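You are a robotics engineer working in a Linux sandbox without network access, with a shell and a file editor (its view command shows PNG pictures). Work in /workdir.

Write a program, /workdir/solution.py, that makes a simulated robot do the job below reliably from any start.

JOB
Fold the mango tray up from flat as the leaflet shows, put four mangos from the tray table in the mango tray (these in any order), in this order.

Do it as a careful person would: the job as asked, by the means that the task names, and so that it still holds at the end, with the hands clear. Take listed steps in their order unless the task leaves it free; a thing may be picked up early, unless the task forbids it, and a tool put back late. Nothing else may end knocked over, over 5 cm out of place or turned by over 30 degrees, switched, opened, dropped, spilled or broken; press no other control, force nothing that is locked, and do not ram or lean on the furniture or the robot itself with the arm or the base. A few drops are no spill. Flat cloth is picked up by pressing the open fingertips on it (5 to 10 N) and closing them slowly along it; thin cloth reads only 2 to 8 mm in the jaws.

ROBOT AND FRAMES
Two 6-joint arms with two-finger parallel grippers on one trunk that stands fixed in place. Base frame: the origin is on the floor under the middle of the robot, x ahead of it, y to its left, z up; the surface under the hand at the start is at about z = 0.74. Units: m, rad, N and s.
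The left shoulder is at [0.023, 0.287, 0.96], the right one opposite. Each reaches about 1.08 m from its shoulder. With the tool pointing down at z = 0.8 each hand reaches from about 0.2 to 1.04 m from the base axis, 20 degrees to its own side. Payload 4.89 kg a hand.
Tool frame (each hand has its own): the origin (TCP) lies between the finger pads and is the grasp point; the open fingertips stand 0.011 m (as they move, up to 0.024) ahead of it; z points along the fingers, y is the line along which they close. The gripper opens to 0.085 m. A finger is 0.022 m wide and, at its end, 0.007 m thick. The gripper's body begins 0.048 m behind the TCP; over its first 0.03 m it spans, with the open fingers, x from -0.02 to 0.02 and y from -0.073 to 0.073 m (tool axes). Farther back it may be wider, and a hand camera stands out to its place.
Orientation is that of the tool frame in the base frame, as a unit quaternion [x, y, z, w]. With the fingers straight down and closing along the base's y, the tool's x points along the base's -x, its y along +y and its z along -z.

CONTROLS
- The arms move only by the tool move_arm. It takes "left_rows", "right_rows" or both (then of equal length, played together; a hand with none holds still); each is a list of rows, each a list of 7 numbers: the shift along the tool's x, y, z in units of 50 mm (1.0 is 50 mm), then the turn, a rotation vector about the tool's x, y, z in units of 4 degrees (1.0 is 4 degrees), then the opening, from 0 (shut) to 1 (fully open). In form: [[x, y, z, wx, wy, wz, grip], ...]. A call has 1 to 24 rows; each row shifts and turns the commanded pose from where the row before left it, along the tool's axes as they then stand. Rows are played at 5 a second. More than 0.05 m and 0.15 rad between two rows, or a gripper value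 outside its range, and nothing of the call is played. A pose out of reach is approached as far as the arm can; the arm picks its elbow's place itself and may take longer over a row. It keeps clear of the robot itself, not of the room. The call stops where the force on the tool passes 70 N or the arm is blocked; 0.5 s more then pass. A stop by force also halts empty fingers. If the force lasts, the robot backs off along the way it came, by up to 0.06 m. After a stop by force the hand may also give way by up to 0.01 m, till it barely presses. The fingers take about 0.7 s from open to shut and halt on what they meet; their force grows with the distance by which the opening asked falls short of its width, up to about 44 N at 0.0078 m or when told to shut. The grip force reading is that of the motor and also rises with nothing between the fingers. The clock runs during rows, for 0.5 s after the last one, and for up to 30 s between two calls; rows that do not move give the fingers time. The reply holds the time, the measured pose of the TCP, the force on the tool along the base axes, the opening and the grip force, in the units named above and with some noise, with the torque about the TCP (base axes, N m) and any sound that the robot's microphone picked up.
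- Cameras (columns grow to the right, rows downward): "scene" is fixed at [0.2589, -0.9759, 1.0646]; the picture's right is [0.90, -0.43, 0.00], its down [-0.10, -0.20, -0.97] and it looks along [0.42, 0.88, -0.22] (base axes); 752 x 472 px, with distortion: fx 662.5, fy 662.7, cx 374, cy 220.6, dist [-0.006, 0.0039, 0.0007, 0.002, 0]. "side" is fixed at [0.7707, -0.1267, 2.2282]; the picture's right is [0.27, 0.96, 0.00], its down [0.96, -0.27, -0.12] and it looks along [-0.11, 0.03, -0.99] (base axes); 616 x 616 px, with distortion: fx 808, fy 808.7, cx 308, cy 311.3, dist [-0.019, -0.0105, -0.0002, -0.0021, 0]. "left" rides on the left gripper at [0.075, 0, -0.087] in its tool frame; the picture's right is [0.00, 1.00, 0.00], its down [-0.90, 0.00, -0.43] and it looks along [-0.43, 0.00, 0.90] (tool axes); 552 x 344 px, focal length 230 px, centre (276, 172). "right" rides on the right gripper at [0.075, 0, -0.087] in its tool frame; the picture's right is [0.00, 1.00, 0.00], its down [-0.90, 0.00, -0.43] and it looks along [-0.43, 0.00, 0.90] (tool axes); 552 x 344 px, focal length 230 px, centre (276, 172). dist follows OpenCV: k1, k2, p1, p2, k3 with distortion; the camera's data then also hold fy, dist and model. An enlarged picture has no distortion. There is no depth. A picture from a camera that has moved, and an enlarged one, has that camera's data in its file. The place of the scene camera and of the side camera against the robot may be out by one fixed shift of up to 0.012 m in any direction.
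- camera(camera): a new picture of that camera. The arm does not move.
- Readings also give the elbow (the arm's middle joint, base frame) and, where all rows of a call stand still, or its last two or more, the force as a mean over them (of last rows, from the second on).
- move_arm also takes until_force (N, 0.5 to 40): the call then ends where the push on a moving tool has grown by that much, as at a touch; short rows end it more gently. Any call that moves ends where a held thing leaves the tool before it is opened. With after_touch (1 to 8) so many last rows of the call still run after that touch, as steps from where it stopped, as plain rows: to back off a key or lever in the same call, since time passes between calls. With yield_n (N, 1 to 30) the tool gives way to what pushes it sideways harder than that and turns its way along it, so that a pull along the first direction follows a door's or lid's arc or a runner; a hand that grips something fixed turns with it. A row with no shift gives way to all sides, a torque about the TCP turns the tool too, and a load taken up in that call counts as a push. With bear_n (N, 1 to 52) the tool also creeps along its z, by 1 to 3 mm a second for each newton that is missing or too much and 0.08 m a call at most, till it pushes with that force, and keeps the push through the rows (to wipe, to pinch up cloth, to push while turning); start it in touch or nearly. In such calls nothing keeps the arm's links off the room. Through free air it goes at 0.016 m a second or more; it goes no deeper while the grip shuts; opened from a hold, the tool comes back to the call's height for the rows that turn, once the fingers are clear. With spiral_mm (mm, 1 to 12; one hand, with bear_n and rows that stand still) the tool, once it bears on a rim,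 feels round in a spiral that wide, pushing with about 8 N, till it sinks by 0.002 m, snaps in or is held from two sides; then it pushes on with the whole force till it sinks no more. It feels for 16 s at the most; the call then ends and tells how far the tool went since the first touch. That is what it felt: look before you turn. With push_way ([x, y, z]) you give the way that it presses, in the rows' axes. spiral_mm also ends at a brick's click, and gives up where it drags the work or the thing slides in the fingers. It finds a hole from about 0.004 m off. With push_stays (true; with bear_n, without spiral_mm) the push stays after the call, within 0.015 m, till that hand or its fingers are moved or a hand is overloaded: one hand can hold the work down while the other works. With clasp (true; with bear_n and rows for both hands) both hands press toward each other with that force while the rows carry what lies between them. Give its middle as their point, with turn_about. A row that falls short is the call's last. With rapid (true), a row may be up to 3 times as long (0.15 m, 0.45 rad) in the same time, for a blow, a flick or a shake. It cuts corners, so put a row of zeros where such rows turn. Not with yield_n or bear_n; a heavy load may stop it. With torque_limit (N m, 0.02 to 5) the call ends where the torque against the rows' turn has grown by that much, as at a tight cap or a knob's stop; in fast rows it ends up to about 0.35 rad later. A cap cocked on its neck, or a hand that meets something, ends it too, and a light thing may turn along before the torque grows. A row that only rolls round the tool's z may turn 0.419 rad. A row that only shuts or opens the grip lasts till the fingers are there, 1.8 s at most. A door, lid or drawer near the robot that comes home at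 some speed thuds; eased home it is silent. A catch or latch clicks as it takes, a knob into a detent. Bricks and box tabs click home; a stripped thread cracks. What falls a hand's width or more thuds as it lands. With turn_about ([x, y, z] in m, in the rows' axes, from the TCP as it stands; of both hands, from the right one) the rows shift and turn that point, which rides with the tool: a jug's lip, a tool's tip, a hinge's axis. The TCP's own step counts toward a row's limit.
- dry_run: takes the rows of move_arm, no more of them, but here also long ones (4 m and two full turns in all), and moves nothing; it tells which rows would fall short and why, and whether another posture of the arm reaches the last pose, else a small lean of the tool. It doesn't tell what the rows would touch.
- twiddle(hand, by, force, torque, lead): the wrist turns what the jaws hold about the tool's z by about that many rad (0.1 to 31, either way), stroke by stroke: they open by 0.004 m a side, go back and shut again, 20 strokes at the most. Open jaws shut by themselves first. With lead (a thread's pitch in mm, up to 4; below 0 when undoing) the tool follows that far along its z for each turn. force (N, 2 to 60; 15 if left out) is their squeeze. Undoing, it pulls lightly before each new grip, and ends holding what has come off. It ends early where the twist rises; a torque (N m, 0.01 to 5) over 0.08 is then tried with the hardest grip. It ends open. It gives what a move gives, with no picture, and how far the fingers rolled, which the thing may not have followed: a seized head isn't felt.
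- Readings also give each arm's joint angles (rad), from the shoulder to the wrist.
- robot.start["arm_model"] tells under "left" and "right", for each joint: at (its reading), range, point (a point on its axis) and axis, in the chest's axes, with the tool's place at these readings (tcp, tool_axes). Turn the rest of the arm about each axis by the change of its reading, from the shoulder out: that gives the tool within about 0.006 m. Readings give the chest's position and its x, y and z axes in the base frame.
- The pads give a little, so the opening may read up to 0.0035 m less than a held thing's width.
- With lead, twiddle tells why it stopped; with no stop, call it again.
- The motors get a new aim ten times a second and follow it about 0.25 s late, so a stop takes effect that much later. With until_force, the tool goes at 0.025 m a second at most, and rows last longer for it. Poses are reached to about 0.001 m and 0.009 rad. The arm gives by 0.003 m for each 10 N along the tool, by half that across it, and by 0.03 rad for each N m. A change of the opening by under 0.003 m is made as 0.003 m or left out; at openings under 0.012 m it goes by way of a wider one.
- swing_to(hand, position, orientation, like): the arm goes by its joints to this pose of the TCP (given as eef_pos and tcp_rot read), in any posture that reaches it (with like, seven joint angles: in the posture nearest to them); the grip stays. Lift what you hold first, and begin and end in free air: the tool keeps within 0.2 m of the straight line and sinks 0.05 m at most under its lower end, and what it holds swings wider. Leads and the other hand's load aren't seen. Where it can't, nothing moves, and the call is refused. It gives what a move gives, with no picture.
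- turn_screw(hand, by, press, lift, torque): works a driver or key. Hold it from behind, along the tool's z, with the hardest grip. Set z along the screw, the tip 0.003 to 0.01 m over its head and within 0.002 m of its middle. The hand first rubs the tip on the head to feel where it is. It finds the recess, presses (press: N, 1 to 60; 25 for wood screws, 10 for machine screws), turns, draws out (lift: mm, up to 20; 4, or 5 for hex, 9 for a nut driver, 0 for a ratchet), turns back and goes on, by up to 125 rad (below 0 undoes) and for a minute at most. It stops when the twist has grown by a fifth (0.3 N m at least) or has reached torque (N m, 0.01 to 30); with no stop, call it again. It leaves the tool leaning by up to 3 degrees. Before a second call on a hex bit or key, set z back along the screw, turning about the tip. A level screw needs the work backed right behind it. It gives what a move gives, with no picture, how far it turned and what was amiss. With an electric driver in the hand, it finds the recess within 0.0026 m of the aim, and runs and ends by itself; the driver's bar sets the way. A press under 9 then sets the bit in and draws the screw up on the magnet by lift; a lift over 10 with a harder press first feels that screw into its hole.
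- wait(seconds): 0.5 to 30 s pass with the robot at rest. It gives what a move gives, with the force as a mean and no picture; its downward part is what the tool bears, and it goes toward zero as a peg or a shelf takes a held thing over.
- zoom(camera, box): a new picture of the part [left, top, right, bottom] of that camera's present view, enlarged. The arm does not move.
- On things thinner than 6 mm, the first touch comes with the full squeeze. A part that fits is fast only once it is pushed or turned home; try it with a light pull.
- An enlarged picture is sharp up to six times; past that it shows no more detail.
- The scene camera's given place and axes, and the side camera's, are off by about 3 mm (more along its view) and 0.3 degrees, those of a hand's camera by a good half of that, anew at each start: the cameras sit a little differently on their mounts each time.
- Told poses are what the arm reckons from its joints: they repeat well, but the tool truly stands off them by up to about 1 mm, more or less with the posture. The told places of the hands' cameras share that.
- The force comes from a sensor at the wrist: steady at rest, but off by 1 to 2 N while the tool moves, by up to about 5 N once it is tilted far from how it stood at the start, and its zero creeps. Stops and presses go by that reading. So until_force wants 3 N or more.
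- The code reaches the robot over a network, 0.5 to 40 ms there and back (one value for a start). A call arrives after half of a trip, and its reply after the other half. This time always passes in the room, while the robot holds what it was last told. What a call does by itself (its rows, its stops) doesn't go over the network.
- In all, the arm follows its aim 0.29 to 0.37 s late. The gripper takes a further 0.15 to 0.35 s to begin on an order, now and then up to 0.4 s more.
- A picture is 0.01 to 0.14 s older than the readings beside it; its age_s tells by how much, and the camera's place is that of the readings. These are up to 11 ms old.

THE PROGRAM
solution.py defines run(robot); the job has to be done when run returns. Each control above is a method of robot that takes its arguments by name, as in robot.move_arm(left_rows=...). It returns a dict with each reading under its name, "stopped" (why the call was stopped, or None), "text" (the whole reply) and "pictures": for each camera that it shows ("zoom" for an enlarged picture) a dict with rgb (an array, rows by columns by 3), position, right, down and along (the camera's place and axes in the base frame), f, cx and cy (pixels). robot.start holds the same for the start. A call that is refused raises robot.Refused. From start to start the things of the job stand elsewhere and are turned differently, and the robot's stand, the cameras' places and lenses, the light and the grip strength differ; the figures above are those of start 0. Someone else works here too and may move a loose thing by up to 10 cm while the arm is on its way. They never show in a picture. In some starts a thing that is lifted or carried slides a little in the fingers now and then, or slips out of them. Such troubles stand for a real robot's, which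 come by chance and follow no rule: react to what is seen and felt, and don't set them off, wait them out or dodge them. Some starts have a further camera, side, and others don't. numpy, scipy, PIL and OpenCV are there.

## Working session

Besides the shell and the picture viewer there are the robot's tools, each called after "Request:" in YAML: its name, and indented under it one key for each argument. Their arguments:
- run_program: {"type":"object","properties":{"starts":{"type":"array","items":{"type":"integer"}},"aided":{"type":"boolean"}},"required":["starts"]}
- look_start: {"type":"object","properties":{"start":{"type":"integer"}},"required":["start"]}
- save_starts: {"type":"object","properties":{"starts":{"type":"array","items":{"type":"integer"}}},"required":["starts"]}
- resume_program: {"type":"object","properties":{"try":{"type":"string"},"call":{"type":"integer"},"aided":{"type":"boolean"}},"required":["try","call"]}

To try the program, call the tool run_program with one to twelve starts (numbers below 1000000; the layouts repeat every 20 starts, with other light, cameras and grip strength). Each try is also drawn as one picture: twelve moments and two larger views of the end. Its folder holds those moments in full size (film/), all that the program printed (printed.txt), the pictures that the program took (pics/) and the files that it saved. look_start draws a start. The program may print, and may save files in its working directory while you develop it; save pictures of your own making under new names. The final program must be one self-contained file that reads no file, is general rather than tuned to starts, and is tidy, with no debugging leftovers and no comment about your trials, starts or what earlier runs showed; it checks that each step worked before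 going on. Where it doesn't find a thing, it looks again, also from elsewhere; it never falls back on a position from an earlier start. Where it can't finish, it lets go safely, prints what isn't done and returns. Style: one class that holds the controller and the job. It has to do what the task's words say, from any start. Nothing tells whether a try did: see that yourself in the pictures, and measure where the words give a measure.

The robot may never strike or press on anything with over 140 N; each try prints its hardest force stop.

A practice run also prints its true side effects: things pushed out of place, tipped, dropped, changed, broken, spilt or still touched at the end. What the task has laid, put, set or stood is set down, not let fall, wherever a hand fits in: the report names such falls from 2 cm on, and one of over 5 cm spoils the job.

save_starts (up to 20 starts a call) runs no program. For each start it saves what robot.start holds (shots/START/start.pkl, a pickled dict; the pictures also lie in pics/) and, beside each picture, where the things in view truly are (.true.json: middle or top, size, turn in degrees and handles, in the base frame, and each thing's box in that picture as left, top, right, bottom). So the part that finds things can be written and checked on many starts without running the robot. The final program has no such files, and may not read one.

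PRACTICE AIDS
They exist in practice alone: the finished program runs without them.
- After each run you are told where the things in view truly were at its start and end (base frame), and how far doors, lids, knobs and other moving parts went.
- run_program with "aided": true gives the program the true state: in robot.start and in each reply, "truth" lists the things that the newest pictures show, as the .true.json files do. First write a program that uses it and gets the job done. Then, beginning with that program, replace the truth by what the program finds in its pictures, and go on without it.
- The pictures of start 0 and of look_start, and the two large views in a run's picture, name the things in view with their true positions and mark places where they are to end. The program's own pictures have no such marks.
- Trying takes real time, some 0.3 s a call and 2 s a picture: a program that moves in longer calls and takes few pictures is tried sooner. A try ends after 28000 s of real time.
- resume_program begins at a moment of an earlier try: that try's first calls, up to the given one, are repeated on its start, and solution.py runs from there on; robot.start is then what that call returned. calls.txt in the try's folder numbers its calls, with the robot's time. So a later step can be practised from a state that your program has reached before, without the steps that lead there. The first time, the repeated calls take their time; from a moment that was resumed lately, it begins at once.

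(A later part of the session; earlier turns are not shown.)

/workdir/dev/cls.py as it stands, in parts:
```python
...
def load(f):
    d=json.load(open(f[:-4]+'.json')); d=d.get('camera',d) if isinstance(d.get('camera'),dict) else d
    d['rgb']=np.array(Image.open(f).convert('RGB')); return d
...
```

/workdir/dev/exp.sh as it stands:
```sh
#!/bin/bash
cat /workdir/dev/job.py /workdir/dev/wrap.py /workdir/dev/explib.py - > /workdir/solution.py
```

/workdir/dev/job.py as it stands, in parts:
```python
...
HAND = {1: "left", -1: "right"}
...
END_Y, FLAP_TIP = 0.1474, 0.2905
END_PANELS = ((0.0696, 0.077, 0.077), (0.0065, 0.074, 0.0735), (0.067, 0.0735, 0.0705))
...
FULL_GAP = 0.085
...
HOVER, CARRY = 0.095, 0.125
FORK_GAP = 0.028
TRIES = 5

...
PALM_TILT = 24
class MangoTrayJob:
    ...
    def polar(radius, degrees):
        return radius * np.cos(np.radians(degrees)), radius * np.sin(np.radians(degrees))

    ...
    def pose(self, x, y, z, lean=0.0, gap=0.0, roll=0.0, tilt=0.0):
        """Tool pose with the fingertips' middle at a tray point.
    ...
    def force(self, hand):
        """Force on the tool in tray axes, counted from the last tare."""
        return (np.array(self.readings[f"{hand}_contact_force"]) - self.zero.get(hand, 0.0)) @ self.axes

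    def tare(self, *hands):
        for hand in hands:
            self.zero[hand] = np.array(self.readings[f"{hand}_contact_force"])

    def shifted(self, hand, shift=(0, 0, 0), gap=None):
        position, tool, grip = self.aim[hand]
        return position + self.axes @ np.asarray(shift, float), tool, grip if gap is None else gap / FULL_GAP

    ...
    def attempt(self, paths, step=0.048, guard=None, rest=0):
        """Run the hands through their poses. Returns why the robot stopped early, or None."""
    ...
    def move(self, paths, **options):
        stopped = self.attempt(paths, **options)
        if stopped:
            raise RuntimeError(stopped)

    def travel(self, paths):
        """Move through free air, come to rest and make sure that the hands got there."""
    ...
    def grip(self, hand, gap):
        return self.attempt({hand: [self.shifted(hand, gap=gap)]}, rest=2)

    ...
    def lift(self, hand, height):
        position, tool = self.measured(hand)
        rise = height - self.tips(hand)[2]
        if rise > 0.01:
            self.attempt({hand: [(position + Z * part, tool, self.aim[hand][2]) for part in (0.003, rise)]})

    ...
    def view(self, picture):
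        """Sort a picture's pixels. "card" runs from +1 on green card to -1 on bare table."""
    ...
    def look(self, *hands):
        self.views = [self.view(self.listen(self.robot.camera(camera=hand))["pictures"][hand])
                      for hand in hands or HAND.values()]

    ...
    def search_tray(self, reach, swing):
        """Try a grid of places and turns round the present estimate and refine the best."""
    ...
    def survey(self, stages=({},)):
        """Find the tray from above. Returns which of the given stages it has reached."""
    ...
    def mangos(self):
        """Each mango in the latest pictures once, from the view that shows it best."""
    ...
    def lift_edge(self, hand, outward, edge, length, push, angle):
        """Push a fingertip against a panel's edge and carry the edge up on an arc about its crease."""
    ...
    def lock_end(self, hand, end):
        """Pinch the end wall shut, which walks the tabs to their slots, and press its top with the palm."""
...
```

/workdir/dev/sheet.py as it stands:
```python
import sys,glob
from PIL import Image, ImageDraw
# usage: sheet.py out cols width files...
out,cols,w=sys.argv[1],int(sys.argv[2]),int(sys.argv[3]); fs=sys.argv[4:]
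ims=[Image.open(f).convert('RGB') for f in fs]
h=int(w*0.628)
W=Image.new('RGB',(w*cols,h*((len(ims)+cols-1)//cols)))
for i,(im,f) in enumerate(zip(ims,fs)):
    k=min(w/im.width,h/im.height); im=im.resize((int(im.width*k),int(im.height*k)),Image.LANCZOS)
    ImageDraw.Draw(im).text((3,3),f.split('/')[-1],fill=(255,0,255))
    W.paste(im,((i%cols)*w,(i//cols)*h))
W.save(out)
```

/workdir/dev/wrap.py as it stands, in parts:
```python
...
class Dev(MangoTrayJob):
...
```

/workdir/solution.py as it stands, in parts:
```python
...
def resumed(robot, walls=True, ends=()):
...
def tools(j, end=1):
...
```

```bash
cd /workdir; cat > dev/e1.py <<'EOF'
def run(robot):
    j = resumed(robot); end = 1
    j.origin = np.array([0.5722, -0.0529, 0.74]); j.yaw = -26.2; j.origin = j.origin + j.axes @ Y * 0.001
    w, fork, show = tools(j)
    j.lift_edge(w, Y * end, FLAP_TIP, END_PANELS[2][0] + 0.002, 15, 56)
    j.move({w: fork(((312, 70, 0, 0), (303, 30, 30, 0), (298, 8, 35, 0), (290, 7, 35, 0)))}); show('down')
    arc = [(147.4 + R * np.cos(np.radians(t)), R * np.sin(np.radians(t)), 35, 0) for R, t in ((135, 5), (130, 20), (126, 37), (122, 55), (118, 75), (114, 92))]
    for k, p in enumerate(arc):
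        j.move({w: fork([p])}, step=0.012)
        show(f'arc{k}')
    for p in ((124, 105, 30, 30), (105, 92.5, 30, 60), (100.4, 76.8, 20, 56), (101.3, 60.3, 10, 50), (106.2, 44, 0, 44), (115.7, 29.4, 0, 34.5)):
        print(j.attempt({w: fork([p])}, step=0.006) or '', end=''); show(f'roll{p}')
    for y, z, gap in ((0.1345, 0.024, 0.031), (0.134, 0.016, 0.032)):
        print(j.attempt({w: [j.pose(-0.025, end * y, z, gap=gap, tilt=PALM_TILT)]}, step=0.006) or '', end=''); show('tilt')
    j.lift('right', HOVER)
    try: j.lock_end(w, end)
    except RuntimeError as e: print(e)
    show('lock')
EOF
sed -i 's/for _ in range(2 \* TRIES):\n            self.grip/XX/' dev/job.py
dev/exp.sh < dev/e1.py; sed -i 's/^TRIES = 5/TRIES = 2/' solution.py
```

```text
(no output)
```

Request:
resume_program:
  try: "029_start13"
  call: 95
  aided: true

```text
start 13: the program ran to its end; ended at 214 s after 50 calls; force stops 0; side effects: none; picture: runs/033_start13/film.png
truly, at the start (base frame, m): mango tray middle [0.572, -0.054, 0.741], turned -116.0 degrees; mango middle [0.54, -0.45, 0.765], turned 22.0 degrees; mango tray inside top [0.576, -0.056, 0.743], turned -116.0 degrees; mango middle [0.548, 0.259, 0.765], turned -4.0 degrees; mango middle [0.724, -0.425, 0.765], turned -5.0 degrees; mango middle [0.748, 0.352, 0.765], turned 3.0 degrees; mango tray left inner wall middle [0.686, 0.178, 0.741], turned to 0.0 degrees (shut 90.0, open 0.0); mango tray left wall top middle [0.669, 0.145, 0.741], turned to 0.0 degrees (shut 90.0, open 0.0); mango tray left outer wall middle [0.653, 0.11, 0.741], turned to 0.0 degrees (shut 90.0, open 0.0); mango tray left front ear middle [0.553, 0.156, 0.741], turned to 0.0 degrees (shut 90.0, open 0.0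); mango tray left back ear middle [0.75, 0.06, 0.741], turned to 0.0 degrees (shut 90.0, open 0.0); mango tray right back ear middle [0.592, -0.264, 0.741], turned to 0.0 degrees (shut 90.0, open 0.0); mango tray right wall top middle [0.476, -0.253, 0.741], turned to 0.0 degrees (shut 90.0, open 0.0); mango tray right outer wall middle [0.492, -0.218, 0.741], turned to 0.0 degrees (shut 90.0, open 0.0); mango tray right inner wall middle [0.459, -0.286, 0.741], turned to 0.0 degrees (shut 90.0, open 0.0); mango tray front wall middle [0.473, -0.005, 0.741], turned to 0.0 degrees (shut 90.0, open 0.0)
truly, at the end (base frame, m): mango tray middle [0.552, -0.055, 0.742], turned -116.0 degrees; mango middle [0.54, -0.45, 0.765], turned 22.0 degrees; mango tray inside top [0.556, -0.056, 0.743], turned -116.0 degrees; mango middle [0.548, 0.259, 0.765], turned -4.0 degrees; mango middle [0.724, -0.425, 0.765], turned -5.0 degrees; mango middle [0.748, 0.352, 0.765], turned 3.0 degrees; mango tray left outer wall middle [0.617, 0.079, 0.776], turned to 89.6 degrees (shut 90.0, open 0.0); mango tray left inner wall middle [0.614, 0.073, 0.777], turned to 91.7 degrees (shut 90.0, open 0.0); mango tray left wall top middle [0.616, 0.076, 0.811], turned to 87.7 degrees (shut 90.0, open 0.0); mango tray left back ear middle [0.654, 0.057, 0.776], turned to 89.6 degrees (shut 90.0, open 0.0); mango tray left front ear middle [0.577, 0.095, 0.776], turned to 89.6 degrees (shut 90.0, open 0.0); mango tray back wall middle [0.622, -0.089, 0.776], turned to 87.7 degrees (shut 90.0, open 0.0); mango tray front wall middle [0.482, -0.02, 0.776], turned to 87.7 degrees (shut 90.0, open 0.0); mango tray right back ear middle [0.526, -0.206, 0.776], turned to 85.6 degrees (shut 90.0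, open 0.0); mango tray right front ear middle [0.449, -0.168, 0.776], turned to 86.2 degrees (shut 90.0, open 0.0); mango tray right outer wall middle [0.472, -0.219, 0.741], turned to -0.0 degrees (shut 90.0, open 0.0)
truly, parts that move: mango tray left inner wall turns from 90 (shut) to 0 (open) degrees: 0 at the start, 0 to 131.9 on the way, 91.7 at the end; mango tray left wall top turns from 90 (shut) to 0 (open) degrees: 0 at the start, -0.7 to 88.8 on the way, 87.7 at the end; mango tray left outer wall turns from 90 (shut) to 0 (open) degrees: 0 at the start, 0 to 90.4 on the way, 89.6 at the end; mango tray left front ear turns from 90 (shut) to 0 (open) degrees: 0 at the start, 0 to 90.5 on the way, 89.6 at the end; mango tray left back ear turns from 90 (shut) to 0 (open) degrees: 0 at the start, 0 to 90.4 on the way, 89.6 at the end; mango tray right back ear turns from 90 (shut) to 0 (open) degrees: 0 at the start, 0 to 86 on the way, 85.6 at the end; mango tray right wall top turns from 90 (shut) to 0 (open) degrees: 0 at the start, 0 to 0 on the way, 0 at the end; mango tray right outer wall turns from 90 (shut) to 0 (open) degrees: 0 at the start, -0.5 to 0.2 on the way, -0 at the end
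down lbe=84 lfe=84 liw=18 low=0 lwt=-0 [ -0. 293.   7.] [-2.  9.  4.] g0.0/25.2 0
arc0 lbe=84 lfe=84 liw=23 low=2 lwt=3 [ -1. 282.  11.] [-0.  1.  0.] g0.0/25.2 0
arc1 lbe=84 lfe=84 liw=30 low=10 lwt=6 [ -1. 270.  43.] [-1.  1. -0.] g0.0/24.8 0
arc2 lbe=84 lfe=84 liw=35 low=24 lwt=9 [ -0. 248.  74.] [ 1.  2. -0.] g0.0/25.2 0
arc3 lbe=84 lfe=84 liw=35 low=40 lwt=9 [ -0. 217.  99.] [-1.  2.  0.] g0.0/25.0 0
arc4 lbe=84 lfe=85 liw=37 low=59 lwt=10 [ -0. 178. 112.] [0. 2. 2.] g0.0/25.1 0
arc5 lbe=87 lfe=88 liw=38 low=76 lwt=10 [ -1. 143. 113.] [0. 1. 2.] g0.0/25.1 0
roll(124, 105, 30, 30) lbe=90 lfe=90 liw=35 low=90 lwt=9 [ -0. 137.  97.] [0. 1. 2.] g30.0/0.1 0
roll(105, 92.5, 30, 60) lbe=90 lfe=90 liw=56 low=90 lwt=14 [ -0. 131.  77.] [-0.  1.  4.] g60.4/0.9 0
roll(100.4, 76.8, 20, 56) lbe=90 lfe=90 liw=78 low=90 lwt=14 [ -0. 127.  67.] [0. 1. 3.] g56.4/0.4 0
roll(101.3, 60.3, 10, 50) lbe=90 lfe=90 liw=100 low=90 lwt=13 [ -1. 126.  55.] [-1.  0.  3.] g50.8/1.0 0
roll(106.2, 44, 0, 44) lbe=90 lfe=90 liw=120 low=89 lwt=11 [ -0. 128.  43.] [-1. -1.  1.] g43.9/0.6 0
stopped in row 3 (left hand): the held thing left the tool; the commanded pose is now the measured oneroll(115.7, 29.4, 0, 34.5) lbe=90 lfe=90 liw=132 low=90 lwt=15 [  0. 132.  29.] [-1.  0.  2.] g34.7/2.9 0
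stopped in row 3 (left hand): the held thing left the tool; the commanded pose is now the measured onetilt lbe=90 lfe=90 liw=127 low=90 lwt=30 [-25. 134.  24.] [-0. -1.  1.] g31.4/0.6 0
tilt lbe=90 lfe=90 liw=128 low=90 lwt=32 [-24. 135.  19.] [-1.  3.  8.] g32.0/2.9 0
lock lbe=90 lfe=90 liw=92 low=90 lwt=88 [-26. 144.  17.] [ 0. -0. -1.] g32.0/0.2 2
```

```bash
cd /workdir; tail -32 runs/033_start13/log.txt | cut -c1-200; python3 dev/sheet.py pics/s.png 3 552 $(ls runs/033_start13/pics/*left.png | tail -6)
```

```text
  #4 t166 move_ n1 L[  0 302   0] F[ 1 14  3] g0.0/23 r[  1 -46   3] F[-5 -5 37] g0.0/23 
  #5 t170 move_ n16 L[  0 284  76] F[ 0  0 -1] g0.0/25 r[  2 -46   3] F[-5 -5 37] g0.0/23 
  #6 t174 move_ n17 L[  0 293   7] F[-2  9  4] g0.0/25 r[  2 -46   3] F[-3 -4 36] g0.0/23 
  #8 t175 move_ n1 L[ -1 282  11] F[0 1 0] g0.0/25 r[  2 -46   3] F[-3 -3 36] g0.0/23 
  #10 t177 move_ n3 L[ -1 270  43] F[-1  1  0] g0.0/25 r[  2 -46   3] F[-3 -3 37] g0.0/22 
  #12 t179 move_ n4 L[  0 248  74] F[1 2 0] g0.0/25 r[  2 -46   3] F[-3 -3 36] g0.0/23 
  #14 t180 move_ n4 L[  0 217  99] F[-1  2  0] g0.0/25 r[  2 -46   3] F[-3 -3 36] g0.0/23 
  #16 t182 move_ n4 L[  0 178 112] F[0 2 2] g0.0/25 r[  2 -46   3] F[-3 -3 36] g0.0/22 
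  #18 t183 move_ n3 L[ -1 143 113] F[0 1 2] g0.0/25 r[  2 -46   3] F[-3 -3 36] g0.0/23 
  #20 t184 move_ n3 L[  0 137  97] F[0 1 2] g30.0/0 r[  2 -46   3] F[-4 -3 36] g0.0/23 
  #22 t186 move_ n5 L[  0 131  77] F[0 1 4] g60.4/1 r[  2 -46   3] F[-3 -3 36] g0.0/22 
  #24 t187 move_ n2 L[  0 127  67] F[0 1 3] g56.4/0 r[  2 -46   3] F[-3 -3 36] g0.0/23 
  #26 t188 move_ n2 L[ -1 126  55] F[-1  0  3] g50.8/1 r[  2 -46   3] F[-3 -2 36] g0.0/23 
  #28 t190 move_ n2 L[  0 128  43] F[-1 -1  1] g43.9/1 r[  2 -46   3] F[-3 -3 36] g0.0/23 
  #30 t192 move_ n3 L[  0 132  29] F[-1  0  2] g34.7/3 r[  2 -46   4] F[-1 -1  5] g0.0/27 STOP stopped in row 3 (left hand): the held thing left the tool; the commanded pose is now the 
  #32 t193 move_ n3 L[-25 134  24] F[ 0 -1  1] g31.4/1 r[  2 -46   4] F[0 1 3] g0.0/26 STOP stopped in row 3 (left hand): the held thing left the tool; the commanded pose is now the 
  #34 t194 move_ n2 L[-24 135  19] F[-1  3  8] g32.0/3 r[  2 -46   4] F[0 0 2] g0.0/26 
  #36 t196 move_ n3 l[-24 134  18] F[0 2 4] g31.7/2 R[  2 -46  96] F[1 0 1] g0.0/26 
lock_end #36 t196 left 1
  #37 t199 move_ n3 L[-26 134  16] F[ 0 -1  0] g9.2/24 r[  2 -46  95] F[0 0 1] g0.0/27 
  #38 t200 move_ n1 L[-26 134  15] F[-2  0  6] g9.2/24 r[  2 -46  95] F[0 0 1] g0.0/26 
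  #39 t201 move_ n1 L[-26 134  15] F[-5  0 16] g9.2/24 r[  2 -46  95] F[0 0 1] g0.0/27 
  #40 t202 move_ n1 L[-26 134  15] F[-7  0 24] g9.2/24 r[  1 -46  96] F[0 0 1] g0.0/26 
  #41 t203 move_ n3 L[-26 134  15] F[-1  0  0] g13.5/1 r[  2 -46  95] F[ 0 -1  0] g0.0/27 
  #42 t204 move_ n1 L[-24 134  11] F[-7  0 23] g13.5/2 r[  1 -46  96] F[ 0 -1  0] g0.0/27 
  #43 t206 move_ n3 L[-23 135  11] F[ 0  1 17] g9.6/31 r[  2 -46  96] F[0 0 1] g0.0/27 
  #44 t207 move_ n1 L[-22 134  10] F[ 2  0 32] g9.6/31 r[  1 -46  96] F[0 0 1] g0.0/26 
  #45 t209 move_ n3 L[-21 134  12] F[-2  0  3] g13.2/1 r[  2 -46  95] F[-1  0  1] g0.0/26 
  #46 t210 move_ n1 L[-21 134  10] F[-3  1 35] g13.2/0 r[  1 -47  96] F[0 0 1] g0.0/26 
  #47 t211 move_ n3 L[-21 134   9] F[-2 -1 28] g9.2/33 r[  1 -47  96] F[0 0 0] g0.0/27 
  #48 t213 move_ n3 L[-22 134   8] F[-4 -2 32] g13.2/0 r[  1 -47  96] F[0 0 1] g0.0/26  heard: click, click
  #49 t214 move_ n3 L[-26 144  17] F[ 0  0 -1] g32.0/0 r[  2 -36  95] F[0 0 1] g0.0/26 
```

View /workdir/pics/s.png

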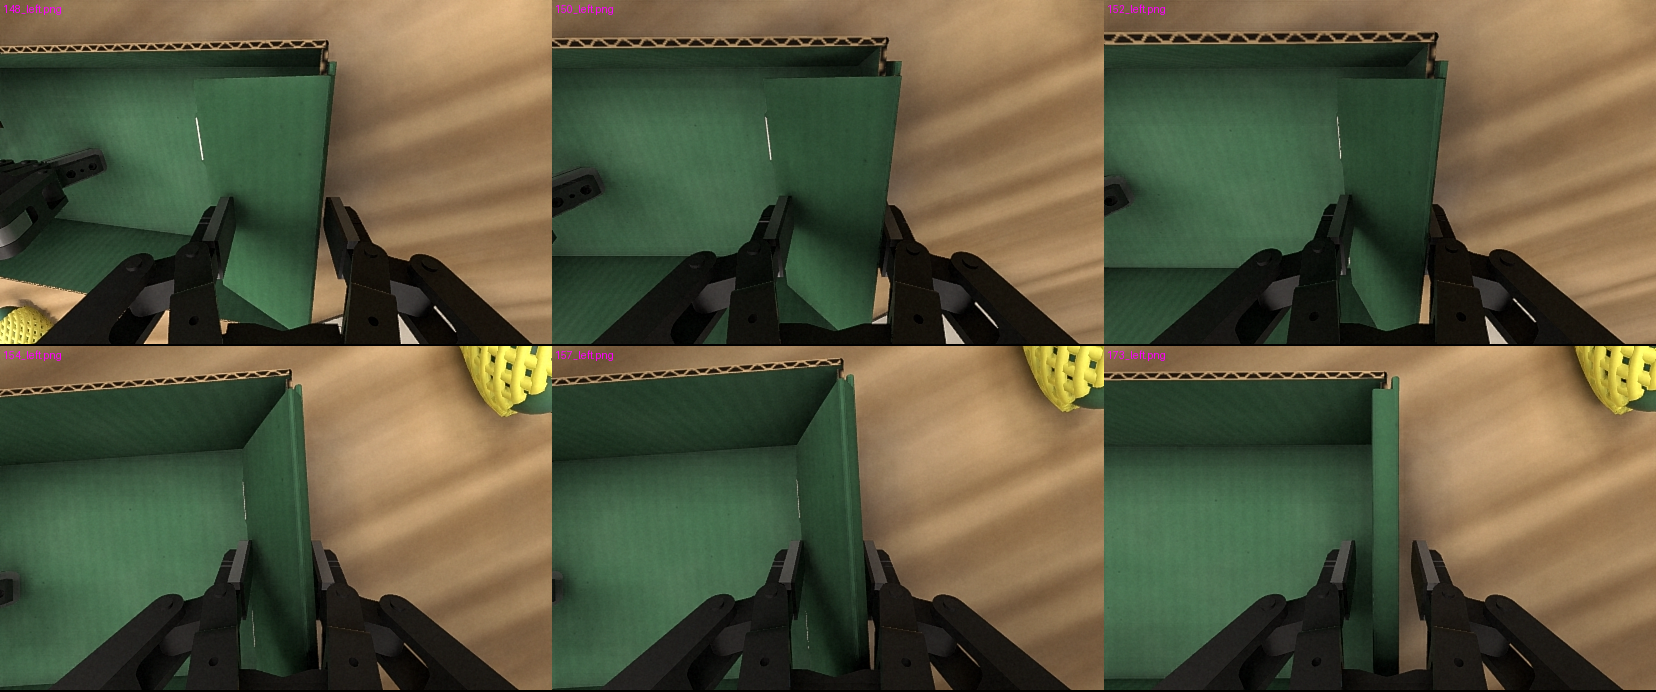

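```bash
cd /workdir
sed -n 1,75p runs/029_start18/log.txt | cut -c1-215; echo; grep -v '^  #' runs/029_start5/log.txt | sed -n '/^fold_ears/,$p' | grep -v '^  fit False' | head -40 | cut -c1-250
```

```text
  fit True misfit 0.000 origin [ 690.8 -127.5  740. ] yaw -5.1
  #1 t3 move_ n4 L[-58 196 296] F[0 0 0] g0.0/29 R[ -22 -202  296] F[0 0 0] g0.0/32 
  look #3 ()
  fit True misfit 0.004 origin [ 690.5 -127.5  740. ] yaw -5.2
SURVEY #3 t3 stage 0 lbe=0 lfe=0 liw=0 low=0 lwt=0 m[ 111 -281   25]@-5 m[ 69 360  25]@-26 m[-101 -265   25]@32 m[-147  491   25]@-34 rbe=0 rfe=0 riw=0 row=0 rwt=0 tray[1 0 1] yaw0.2 tilt0
   mangos [ -98 -263]@29 s1.02 c-30 [ 117 -281]@-9 s1.01 c-17 [ 72 360]@-19 s1.00 c25 [-150  494]@-28 s0.84 c162
make_room #3 t3
pick #3 t3 {'at': array([-0.1, -0.3]), 'heading': np.float64(28.989913754400707), 'seen': np.float64(1.018925330218917), 'span': array([-0.3, -0.2]), 'range': np.float64(0.3843000878067619)}
  #4 t5 move_ n5 l[-58 195 296] F[0 0 0] g0.0/29 R[ -98 -263  151] F[0 0 0] g85.1/0 
  look #5 ('right',)
  #6 t6 move_ n2 l[-58 195 296] F[ 0 -1  0] g0.0/29 R[ -94 -261   68] F[0 0 0] g80.0/0 
  #7 t9 move_ n1 l[-58 195 296] F[0 0 0] g0.0/29 R[ -93 -261   21] F[ 0 -1  0] g80.0/0 
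  #8 t11 move_ n3 l[-58 195 296] F[0 0 0] g0.0/29 R[ -93 -261   14] F[0 0 1] g55.0/7 
  #9 t12 move_ n3 l[-58 195 296] F[0 0 0] g0.0/28 R[ -93 -261   14] F[ 0 -1  1] g49.9/10 
  #10 t15 move_ n3 l[-58 195 296] F[0 0 0] g0.0/29 R[ -94 -261   13] F[ 1 -1  3] g45.4/11 
  #11 t16 move_ n5 l[-58 195 296] F[0 0 0] g0.0/28 R[ -94 -260  125] F[ 0  0 -1] g45.4/11 
carry #11 t16 right [-0.1 -0.4]
  #12 t18 move_ n4 l[-58 195 296] F[0 0 0] g0.0/29 R[ -97 -373  125] F[ 0  0 -1] g45.4/10 
set_down #12 t18 right [-0.1 -0.4] 0.0
  #13 t19 move_ n1 l[-58 195 296] F[0 0 0] g0.0/29 R[ -97 -373   85] F[ 0  0 -1] g45.4/10 
  #14 t23 move_ n2 l[-58 195 296] F[0 0 0] g0.0/29 R[ -97 -372   13] F[ 0  0 -1] g45.4/11 STOP stopped in row 2 (right hand): the force on the tool changed by as much as was asked; the 
  #15 t24 move_ n3 l[-58 195 296] F[0 0 0] g0.0/28 R[ -97 -372   15] F[0 0 0] g55.0/0 
  #16 t26 move_ n5 l[-58 195 296] F[0 0 0] g0.0/29 R[ -98 -373  125] F[-1  0  0] g55.0/0 
  #17 t28 move_ n7 L[-58 196 297] F[0 0 0] g0.0/29 R[ -21 -203  296] F[0 0 0] g0.0/29 
  look #19 ()
  fit True misfit 0.004 origin [ 690.7 -127.1  740. ] yaw -5.2
SURVEY #19 t28 stage 0 lbe=0 lfe=0 liw=0 low=0 lwt=0 m[ 110 -281   25]@-5 m[ 69 360  25]@-26 m[-105 -378   25]@32 m[-147  491   25]@-34 rbe=0 rfe=0 riw=0 row=0 rwt=0 tray[ 0 -1  1] yaw0.2 tilt0
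   mangos [-104 -377]@29 s0.81 c38 [ 116 -281]@-9 s1.00 c-18 [ 72 359]@-18 s1.00 c24 [-150  494]@-30 s0.85 c161
pick #19 t28 {'at': array([ 0.1, -0.3]), 'heading': np.float64(-8.927696677935504), 'seen': np.float64(0.9972566433223634), 'span': array([-0.3, -0.3]), 'range': np.float64(0.4418194507178789)}
  #20 t30 move_ n6 l[-59 195 297] F[0 0 0] g0.0/29 R[ 117 -281  150] F[0 0 0] g85.1/0 
  look #21 ('right',)
  #22 t32 move_ n2 l[-58 195 297] F[0 0 0] g0.0/29 R[ 114 -281   68] F[0 0 0] g80.3/0 
  #23 t34 move_ n1 l[-58 195 297] F[0 0 0] g0.0/29 R[ 114 -281   20] F[ 0 -1  1] g80.3/0 
  #24 t36 move_ n3 l[-59 195 297] F[0 0 0] g0.0/29 R[ 114 -281   14] F[0 0 2] g55.0/6 
  #25 t39 move_ n3 l[-59 195 297] F[0 0 0] g0.0/29 R[ 114 -281   14] F[0 0 3] g51.2/12 
  #26 t40 move_ n5 l[-59 195 297] F[ 0 -1  0] g0.0/29 R[ 114 -281  125] F[ 0  0 -2] g51.2/11 
carry #26 t40 right [ 0.2 -0.3]
  #27 t42 move_ n3 l[-58 195 297] F[0 0 0] g0.0/29 R[ 167 -281  125] F[ 0  0 -2] g51.2/11 
set_down #27 t42 right [ 0.2 -0.3] 0.0
  #28 t43 move_ n1 l[-58 195 297] F[0 0 0] g0.0/29 R[ 167 -281   85] F[ 0  0 -1] g51.2/11 
  #29 t46 move_ n2 l[-58 195 297] F[0 0 0] g0.0/29 R[ 166 -282   15] F[0 0 1] g51.2/12 STOP stopped in row 2 (right hand): the force on the tool changed by as much as was asked; the 
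  #30 t48 move_ n3 l[-59 195 297] F[0 0 0] g0.0/28 R[ 166 -282   16] F[0 0 1] g60.8/0 
  #31 t50 move_ n5 l[-59 195 297] F[0 0 0] g0.0/29 R[ 167 -282  126] F[0 0 0] g60.8/0 
  #32 t52 move_ n7 L[-58 196 296] F[0 0 0] g0.0/29 R[ -22 -202  296] F[0 0 0] g0.0/32 
  look #34 ()
  fit True misfit 0.000 origin [ 690.4 -127.4  740. ] yaw -5.2
SURVEY #34 t52 stage 0 lbe=0 lfe=0 liw=0 low=0 lwt=0 m[ 163 -282   25]@-6 m[ 69 360  25]@-26 m[-105 -378   25]@32 m[-146  491   25]@-34 rbe=0 rfe=0 riw=0 row=0 rwt=0 tray[ 1 -1  1] yaw0.2 tilt0
   mangos [-104 -377]@28 s0.81 c38 [ 72 359]@-18 s1.01 c24 [ 170 -283]@-9 s0.91 c29 [-150  494]@-28 s0.84 c162
raise_wall #34 t52 1 0
hold_floor #34 t52 right (-0.035, -0.025) -30 (-8, None, 38) left (0.164, -0.015, 0)
  #35 t54 move_ n9 L[108  39 145] F[-1  0  0] g0.0/29 R[-36 -25  95] F[ 0 -2  0] g0.0/32  left hand out of reach, approached as far as the arm can: row 7 (row 7: joint 3 at its end (1 is at the shoulder); short by 0
!! hold_floor: the left hand fell short of its aim
    bw=0 fw=0 lbe=0 low=0 m[ 163 -282   25]@-6 m[ 69 360  25]@-26 m[-105 -378   25]@32 m[-146  491   25]@-34 rbe=0 rfe=0 riw=0 row=0 rwt=0 tray[ 1 -1  1] yaw0.2 tilt0
put_back #36 t54
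withdraw #36 t54
  #37 t55 move_ n3 l[108  39 145] F[-1  0  0] g0.0/29 R[-36 -25 150] F[ 1 -1 -1] g0.0/32 
  #38 t58 move_ n7 L[-58 196 296] F[ 0 -1  0] g0.0/29 R[ -21 -203  296] F[0 0 0] g0.0/32 
  look #40 ()
  fit True misfit 0.000 origin [ 690.7 -127.7  740. ] yaw -5.3
  fit True misfit 0.014 origin [ 690.3 -127.4  740. ] yaw -5.1
  fit True misfit 0.050 origin [ 690.2 -127.5  740. ] yaw -5.2
  fit True misfit 0.035 origin [ 690.2 -127.5  740. ] yaw -5.2
  fit True misfit 0.030 origin [ 691.  -127.7  740. ] yaw -5.2
  fit True misfit 0.162 origin [ 691.3 -127.7  740. ] yaw -5.2
SURVEY #40 t58 stage 0 lbe=0 lfe=0 liw=0 low=0 lwt=0 m[ 163 -282   25]@-6 m[ 69 361  25]@-26 m[-105 -377   25]@32 m[-147  491   25]@-34 rbe=0 rfe=0 riw=0 row=0 rwt=0 tray[0 0 1] yaw0.3 tilt0
   mangos [-104 -377]@28 s0.81 c38 [ 72 360]@-19 s1.01 c25 [ 170 -282]@-9 s0.92 c29 [-150  494]@-28 s0.84 c161
make_room #40 t58
raise_wall #40 t58 1 0
hold_floor #40 t58 right (-0.035, -0.025) -30 (-8, None, 38) left (0.164, -0.015, 0)
  #41 t60 move_ n9 L[107  38 145] F[0 0 0] g0.0/29 R[-35 -25  95] F[ 0 -1  0] g0.0/33  left hand out of reach, approached as far as the arm can: row 7 (row 7: joint 3 at its end (1 is at the shoulder); short by 0.04
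!! hold_floor: the left hand fell short of its aim
    bw=0 fw=0 lbe=0 low=0 m[ 163 -282   25]@-6 m[ 69 361  25]@-26 m[-105 -377   25]@32 m[-147  491   25]@-34 rbe=0 rfe=0 riw=0 row=0 rwt=0 tray[0 0 1] yaw0.3 tilt0
put_back #42 t60
withdraw #42 t60
  #43 t62 move_ n3 l[107  38 146] F[0 0 0] g0.0/28 R[-35 -25 150] F[ 0 -1 -1] g0.0/33 

fold_ears #48 t77 -1 0
hold_floor #48 t77 left (0.0, 0.045) 10 (None, None, 25) right (0.0, -0.2, 0)
  look #51 ()
  fit True misfit 0.016 origin [705.9  69.4 740. ] yaw 26.0
  confirm bw=83 fw=84 lbe=-37 lfe=-38 low=0 m[ 21 379  25]@-54 m[-100 -374   25]@-1 m[-290 -292   25]@-40 m[240 342  25]@-41 rbe=-37 rfe=-38 riw=-0 row=0 rwt=-0 tray[0 0 1] yaw0.0 tilt0
withdraw #61 t103
  look #65 ()
  fit True misfit 0.081 origin [706.2  70.2 740. ] yaw 26.0
  fit True misfit 0.067 origin [706.3  70.  740. ] yaw 26.0
  fit True misfit 0.097 origin [706.2  70.  740. ] yaw 25.9
  fit True misfit 0.098 origin [706.3  70.1 740. ] yaw 26.0
  fit True misfit 0.088 origin [706.2  70.1 740. ] yaw 25.9
  fit True misfit 0.084 origin [706.2  70.1 740. ] yaw 25.9
SURVEY #65 t107 stage 1 bw=83 fw=83 lbe=-37 lfe=-38 liw=-0 low=0 lwt=-0 m[ 21 379  25]@-54 m[-101 -375   25]@-1 m[-291 -292   25]@-40 m[240 342  25]@-41 rfe=86 row=0 rwt=-0 tray[-1 -1  2] yaw0.0 tilt0
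   mangos [ 19 381]@-54 s0.90 c11 [242 340]@-33 s0.99 c123 [-287 -297]@-45 s1.05 c125 [ -97 -378]@-4 s1.03 c49
make_room #65 t107
fold_ears #65 t107 -1 1
hold_floor #65 t107 left (0.0, 0.045) 10 (None, None, 25) right (0.0, -0.2, 0)
  look #68 ()
  fit True misfit 0.010 origin [706.9  69.7 740. ] yaw 26.0
  confirm bw=83 fw=83 lbe=-37 lfe=-38 low=0 m[ 20 380  25]@-54 m[-101 -374   25]@-1 m[-291 -292   25]@-40 m[239 342  25]@-41 rbe=-37 rfe=86 riw=-0 row=0 rwt=-0 tray[-1  0  2] yaw0.0 tilt0
withdraw #79 t136
  look #83 ()
  fit True misfit 0.079 origin [707.   69.1 740. ] yaw 25.9
  fit True misfit 0.066 origin [706.6  69.8 740. ] yaw 25.9
  fit True misfit 0.095 origin [707.   69.4 740. ] yaw 26.0
  fit True misfit 0.097 origin [706.6  69.9 740. ] yaw 25.9
  fit True misfit 0.086 origin [706.6  69.9 740. ] yaw 26.0
  fit True misfit 0.083 origin [706.5  70.  740. ] yaw 26.0
SURVEY #83 t140 stage 1 bw=83 fw=83 lbe=-37 lfe=-38 liw=-0 low=0 lwt=-0 m[ 20 380  25]@-54 m[-100 -375   25]@-1 m[-290 -292   25]@-40 m[239 342  25]@-41 rfe=89 row=0 rwt=-0 tray[-1  0  1] yaw0.1 tilt0
   mangos [ 19 380]@-54 s0.89 c10 [241 341]@-33 s1.00 c123 [-287 -298]@-46 s1.05 c125 [ -97 -379]@-4 s1.03 c48
make_room #83 t140
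fold_ears #83 t140 -1 1
hold_floor #83 t140 left (0.0, 0.045) 10 (None, None, 25) right (0.0, -0.2, 0)
  look #86 ()
  fit True misfit 0.010 origin [707.   69.2 740. ] yaw 26.0
  confirm bw=83 fw=83 lbe=-37 lfe=-38 low=0 m[ 21 380  25]@-54 m[-101 -374   25]@-1 m[-291 -291   25]@-40 m[239 343  25]@-41 rbe=-37 rfe=89 riw=-0 row=0 rwt=-0 tray[-1  0  1] yaw0.0 tilt0
withdraw #96 t167
  look #100 ()
  fit True misfit 0.080 origin [707.2  69.4 740. ] yaw 25.9
```

```bash
cd /workdir; sed -n '/^fold_ears/,$p' runs/029_start5/log.txt | head -18 | cut -c1-420; grep 'out of reach' runs/029_start18/log.txt | head -1 | cut -c100-700; python3 - <<'EOF'
import pickle, json, numpy as np
s=pickle.load(open('shots/0/start.pkl','rb'))
print(json.dumps(s['arm_model'], default=lambda a: np.round(a,4).tolist())[:2500])
for k in range(20):
    s=pickle.load(open(f'shots/{k}/start.pkl','rb'))
    t=[x for x in json.load(open(f'shots/{k}/pics/000_scene.true.json'))['things'] if x['name']=='mango tray']
    print(k, t[0]['centre'] if t else None, round(t[0]['yaw']%180-90) if t else None, np.round(s['chest position'],3), np.round(s['arm_model']['left']['joints'][0]['point'],3) if 'joints' in s['arm_model']['left'] else '')
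EOF
```

```text
fold_ears #48 t77 -1 0
hold_floor #48 t77 left (0.0, 0.045) 10 (None, None, 25) right (0.0, -0.2, 0)
  #49 t80 move_ n7 L[ 1 44 95] F[ 0  1 -1] g0.0/28 R[  -1 -200   94] F[1 0 0] g0.0/28 
  look #51 ()
  fit True misfit 0.016 origin [705.9  69.4 740. ] yaw 26.0
  confirm bw=83 fw=84 lbe=-37 lfe=-38 low=0 m[ 21 379  25]@-54 m[-100 -374   25]@-1 m[-290 -292   25]@-40 m[240 342  25]@-41 rbe=-37 rfe=-38 riw=-0 row=0 rwt=-0 tray[0 0 1] yaw0.0 tilt0
  #52 t84 move_ n3 L[ 0 45  8] F[-1  1  0] g0.0/27 r[   0 -200   95] F[1 0 0] g0.0/27 
  #53 t85 move_ n4 L[ 1 45  3] F[-3  3 15] g0.0/27 r[   0 -200   95] F[0 0 0] g0.0/27 
  #54 t86 move_ n1 L[ 1 45  3] F[-2  5 20] g0.0/26 r[   0 -200   95] F[0 0 0] g0.0/27 
  #55 t87 move_ n1 L[ 1 45  3] F[-5  5 24] g0.0/26 r[  -1 -200   95] F[0 0 0] g0.0/26 
  #56 t89 move_ n5 l[ 1 45  3] F[-3  5 24] g0.0/26 R[-128 -150   34] F[0 0 0] g0.0/27 
  #57 t94 move_ n24 l[ 1 45  3] F[-3  6 24] g0.0/26 R[ -40 -180   34] F[0 1 1] g0.0/27 
  #58 t95 move_ n2 l[ 1 45  3] F[-2  5 24] g0.0/26 R[ -40 -180   95] F[ 0  0 -1] g0.0/27 
  #59 t97 move_ n6 l[ 1 45  3] F[-3  5 24] g0.0/26 R[ 120 -150   95] F[0 1 0] g0.0/27  right hand out of reach, approached as far as the arm can: row 4 (row 4: joint 3 at its end (1 is at the shoulder); short by 0.008 m and 0.0 rad)
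  #60 t102 move_ n24 l[ 1 45  3] F[-3  6 24] g0.0/26 R[  32 -181   95] F[0 0 1] g0.0/27 
  #61 t103 move_ n2 l[ 1 45  3] F[-2  5 24] g0.0/26 R[  31 -181  157] F[0 0 0] g0.0/27 
withdraw #61 t103
  #62 t105 move_ n5 L[  1  45 150] F[ 0  0 -1] g0.0/27 r[  32 -181  157] F[0 0 0] g0.0/27 
 out of reach, approached as far as the arm can: row 7 (row 7: joint 3 at its end (1 is at the shoulder); short by 0.046 m and 0.017 rad)
{"left": {"at": [0.27192, 0.32236, 0.0, 1.63084, 1.95198, 1.57045, 0.27105], "range": [[-2.96706, 2.96706], [-1.65806, 1.95477], [0.0, 0.0], [0.03491, 2.86234], [-1.15192, 4.76475], [-2.96706, 2.96706], [-3.05433, 3.05433]], "point": [[0.06, 0.42, 0.0], [0.0229, 0.2871, 0.0], [0.0229, 0.2871, 0.0], [0.1878, 0.3771, 0.4031], [0.5381, 0.2794, 0.2569], [0.504, 0.1571, 0.2569], [0.6002, 0.1302, 0.1568]], "axis": [[0.0, 0.0, -1.0], [0.2686, 0.9632, 0.0], [0.0, 0.0, 0.0], [0.2686, 0.9632, 0.0], [-0.2686, -0.9632, 0.0], [0.9632, -0.2686, -0.0011], [0.0012, 0.0001, 1.0]], "slides": [false, false, false, false, false, false, false], "tcp": [0.6001, 0.1302, 0.0147], "tool_axes": [[-1.0, 0.0009, 0.0012], [0.0009, 1.0, -0.0001], [-0.0012, -0.0001, -1.0]]}, "right": {"at": [-0.04555, 0.2515, 0.0, 1.6455, 1.89682, 1.57097, -0.04555], "range": [[-2.96706, 2.96706], [-1.65806, 1.95477], [0.0, 0.0], [0.03491, 2.86234], [-1.15192, 4.76475], [-2.96706, 2.96706], [-3.05433, 3.05433]], "point": [[0.06, -0.42, 0.0], [0.0663, -0.2821, 0.0], [0.0663, -0.2821, 0.0], [0.166, -0.4178, 0.4116], [0.5369, -0.4348, 0.2859], [0.5427, -0.3079, 0.2859], [0.6426, -0.3125, 0.1859]], "axis": [[0.0, 0.0, 1.0], [0.0456, 0.999, 0.0], [0.0, 0.0, 0.0], [0.0456, 0.999, 0.0], [-0.0456, -0.999, 0.0], [-0.999, 0.0456, 0.0004], [-0.0004, -0.0001, -1.0]], "slides": [false, false, false, false, false, false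, false], "tcp": [0.6425, -0.3125, 0.0439], "tool_axes": [[-1.0, 0.0001, 0.0004], [0.0001, 1.0, -0.0001], [-0.0004, -0.0001, -1.0]]}}
0 [0.588, -0.069, 0.741] 8 [0.   0.   0.96] 
1 [0.58, 0.04, 0.741] -20 [-0.   -0.    0.96] 
2 [0.759, 0.056, 0.741] 7 [-0.   -0.    0.96] 
3 [0.68, 0.048, 0.741] -5 [-0.   -0.    0.96] 
4 [0.63, 0.074, 0.741] 23 [-0.   -0.    0.96] 
5 [0.706, 0.069, 0.741] 26 [-0.   -0.    0.96] 
6 [0.634, 0.116, 0.741] 13 [ 0.   -0.    0.96] 
7 [0.618, -0.008, 0.741] 21 [-0.   -0.    0.96] 
8 [0.675, -0.115, 0.741] -3 [0.   0.   0.96] 
9 [0.613, 0.007, 0.741] 25 [-0.   -0.    0.96] 
10 [0.569, -0.137, 0.741] 10 [-0.   -0.    0.96] 
11 [0.55, -0.036, 0.741] -14 [ 0.   -0.    0.96] 
12 [0.698, 0.149, 0.741] 10 [ 0.   -0.    0.96] 
13 [0.572, -0.054, 0.741] -26 [-0.    0.    0.96] 
14 [0.6, 0.027, 0.741] 6 [-0.    0.    0.96] 
15 [0.518, -0.058, 0.741] 22 [-0.    0.    0.96] 
16 [0.587, -0.048, 0.741] 5 [-0.   -0.    0.96] 
17 [0.738, -0.074, 0.741] -9 [0.   0.   0.96] 
18 [0.691, -0.128, 0.741] -5 [0.   0.   0.96] 
19 [0.712, 0.093, 0.741] -23 [0.   0.   0.96] 
```

```bash
cd /workdir; python3 - <<'EOF'
import json,glob,collections
c=collections.Counter()
for f in glob.glob('shots/*/pics/*.true.json'):
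    for x in json.load(open(f))['things']:
        if x['name']=='mango': c[(f.split('/')[1],tuple(x['size']))]+=1
print(sorted(set(k[1] for k in c)))
EOF
dev/exp.sh <<'EOF'
def run(robot):
    j = Dev(robot)
    j.views = [j.view(j.robot.start["pictures"][hand]) for hand in HAND.values()]
    j.search_tray(0.3, 48); j.survey()
    level = {588: 55, 580: 52, 600: 49}[min((588, 580, 600), key=lambda v: abs(v - j.origin[0] * 1000))]
    print('level', level)
    for mango in j.mangos()[:3]:
        hand = HAND[1 if mango["at"] @ j.polar(1, 90 - j.yaw) > 0 else -1]
        j.travel({hand: [j.pose(*mango["at"], 0.15, gap=FULL_GAP, roll=mango["heading"])]})
        j.look(hand)
        mango = min(j.mangos(), key=lambda other: np.linalg.norm(other["at"] - mango["at"]))
        j.move({hand: [j.pose(*mango["at"], z, gap=0.08, roll=mango["heading"]) for z in (0.068, 0.021)]})
        out = []
        for g in np.arange(level + 12.4, level - 0.1, -3.1):
            j.attempt({hand: [j.shifted(hand, gap=g / 1000)]}, rest=1)
            out.append(f"{g:.0f}:{j.gap(hand)*1000:.1f}/{j.readings[hand + '_gripper_force']:.1f}")
        j.tare(hand)
        r = j.attempt({hand: [j.shifted(hand, Z * 0.1)]}, rest=2)
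        out.append(f"up {j.gap(hand)*1000:.1f}/{j.readings[hand + '_gripper_force']:.1f} F{j.force(hand)[2]:.1f} {r or ''}")
        j.robot.camera(camera=hand)
        j.attempt({hand: [j.shifted(hand, -Z * 0.099)]})
        j.grip(hand, 0.075)
        j.lift(hand, 0.2)
        print(*out)
EOF
```

```text
[(0.114, 0.059, 0.054)]
```

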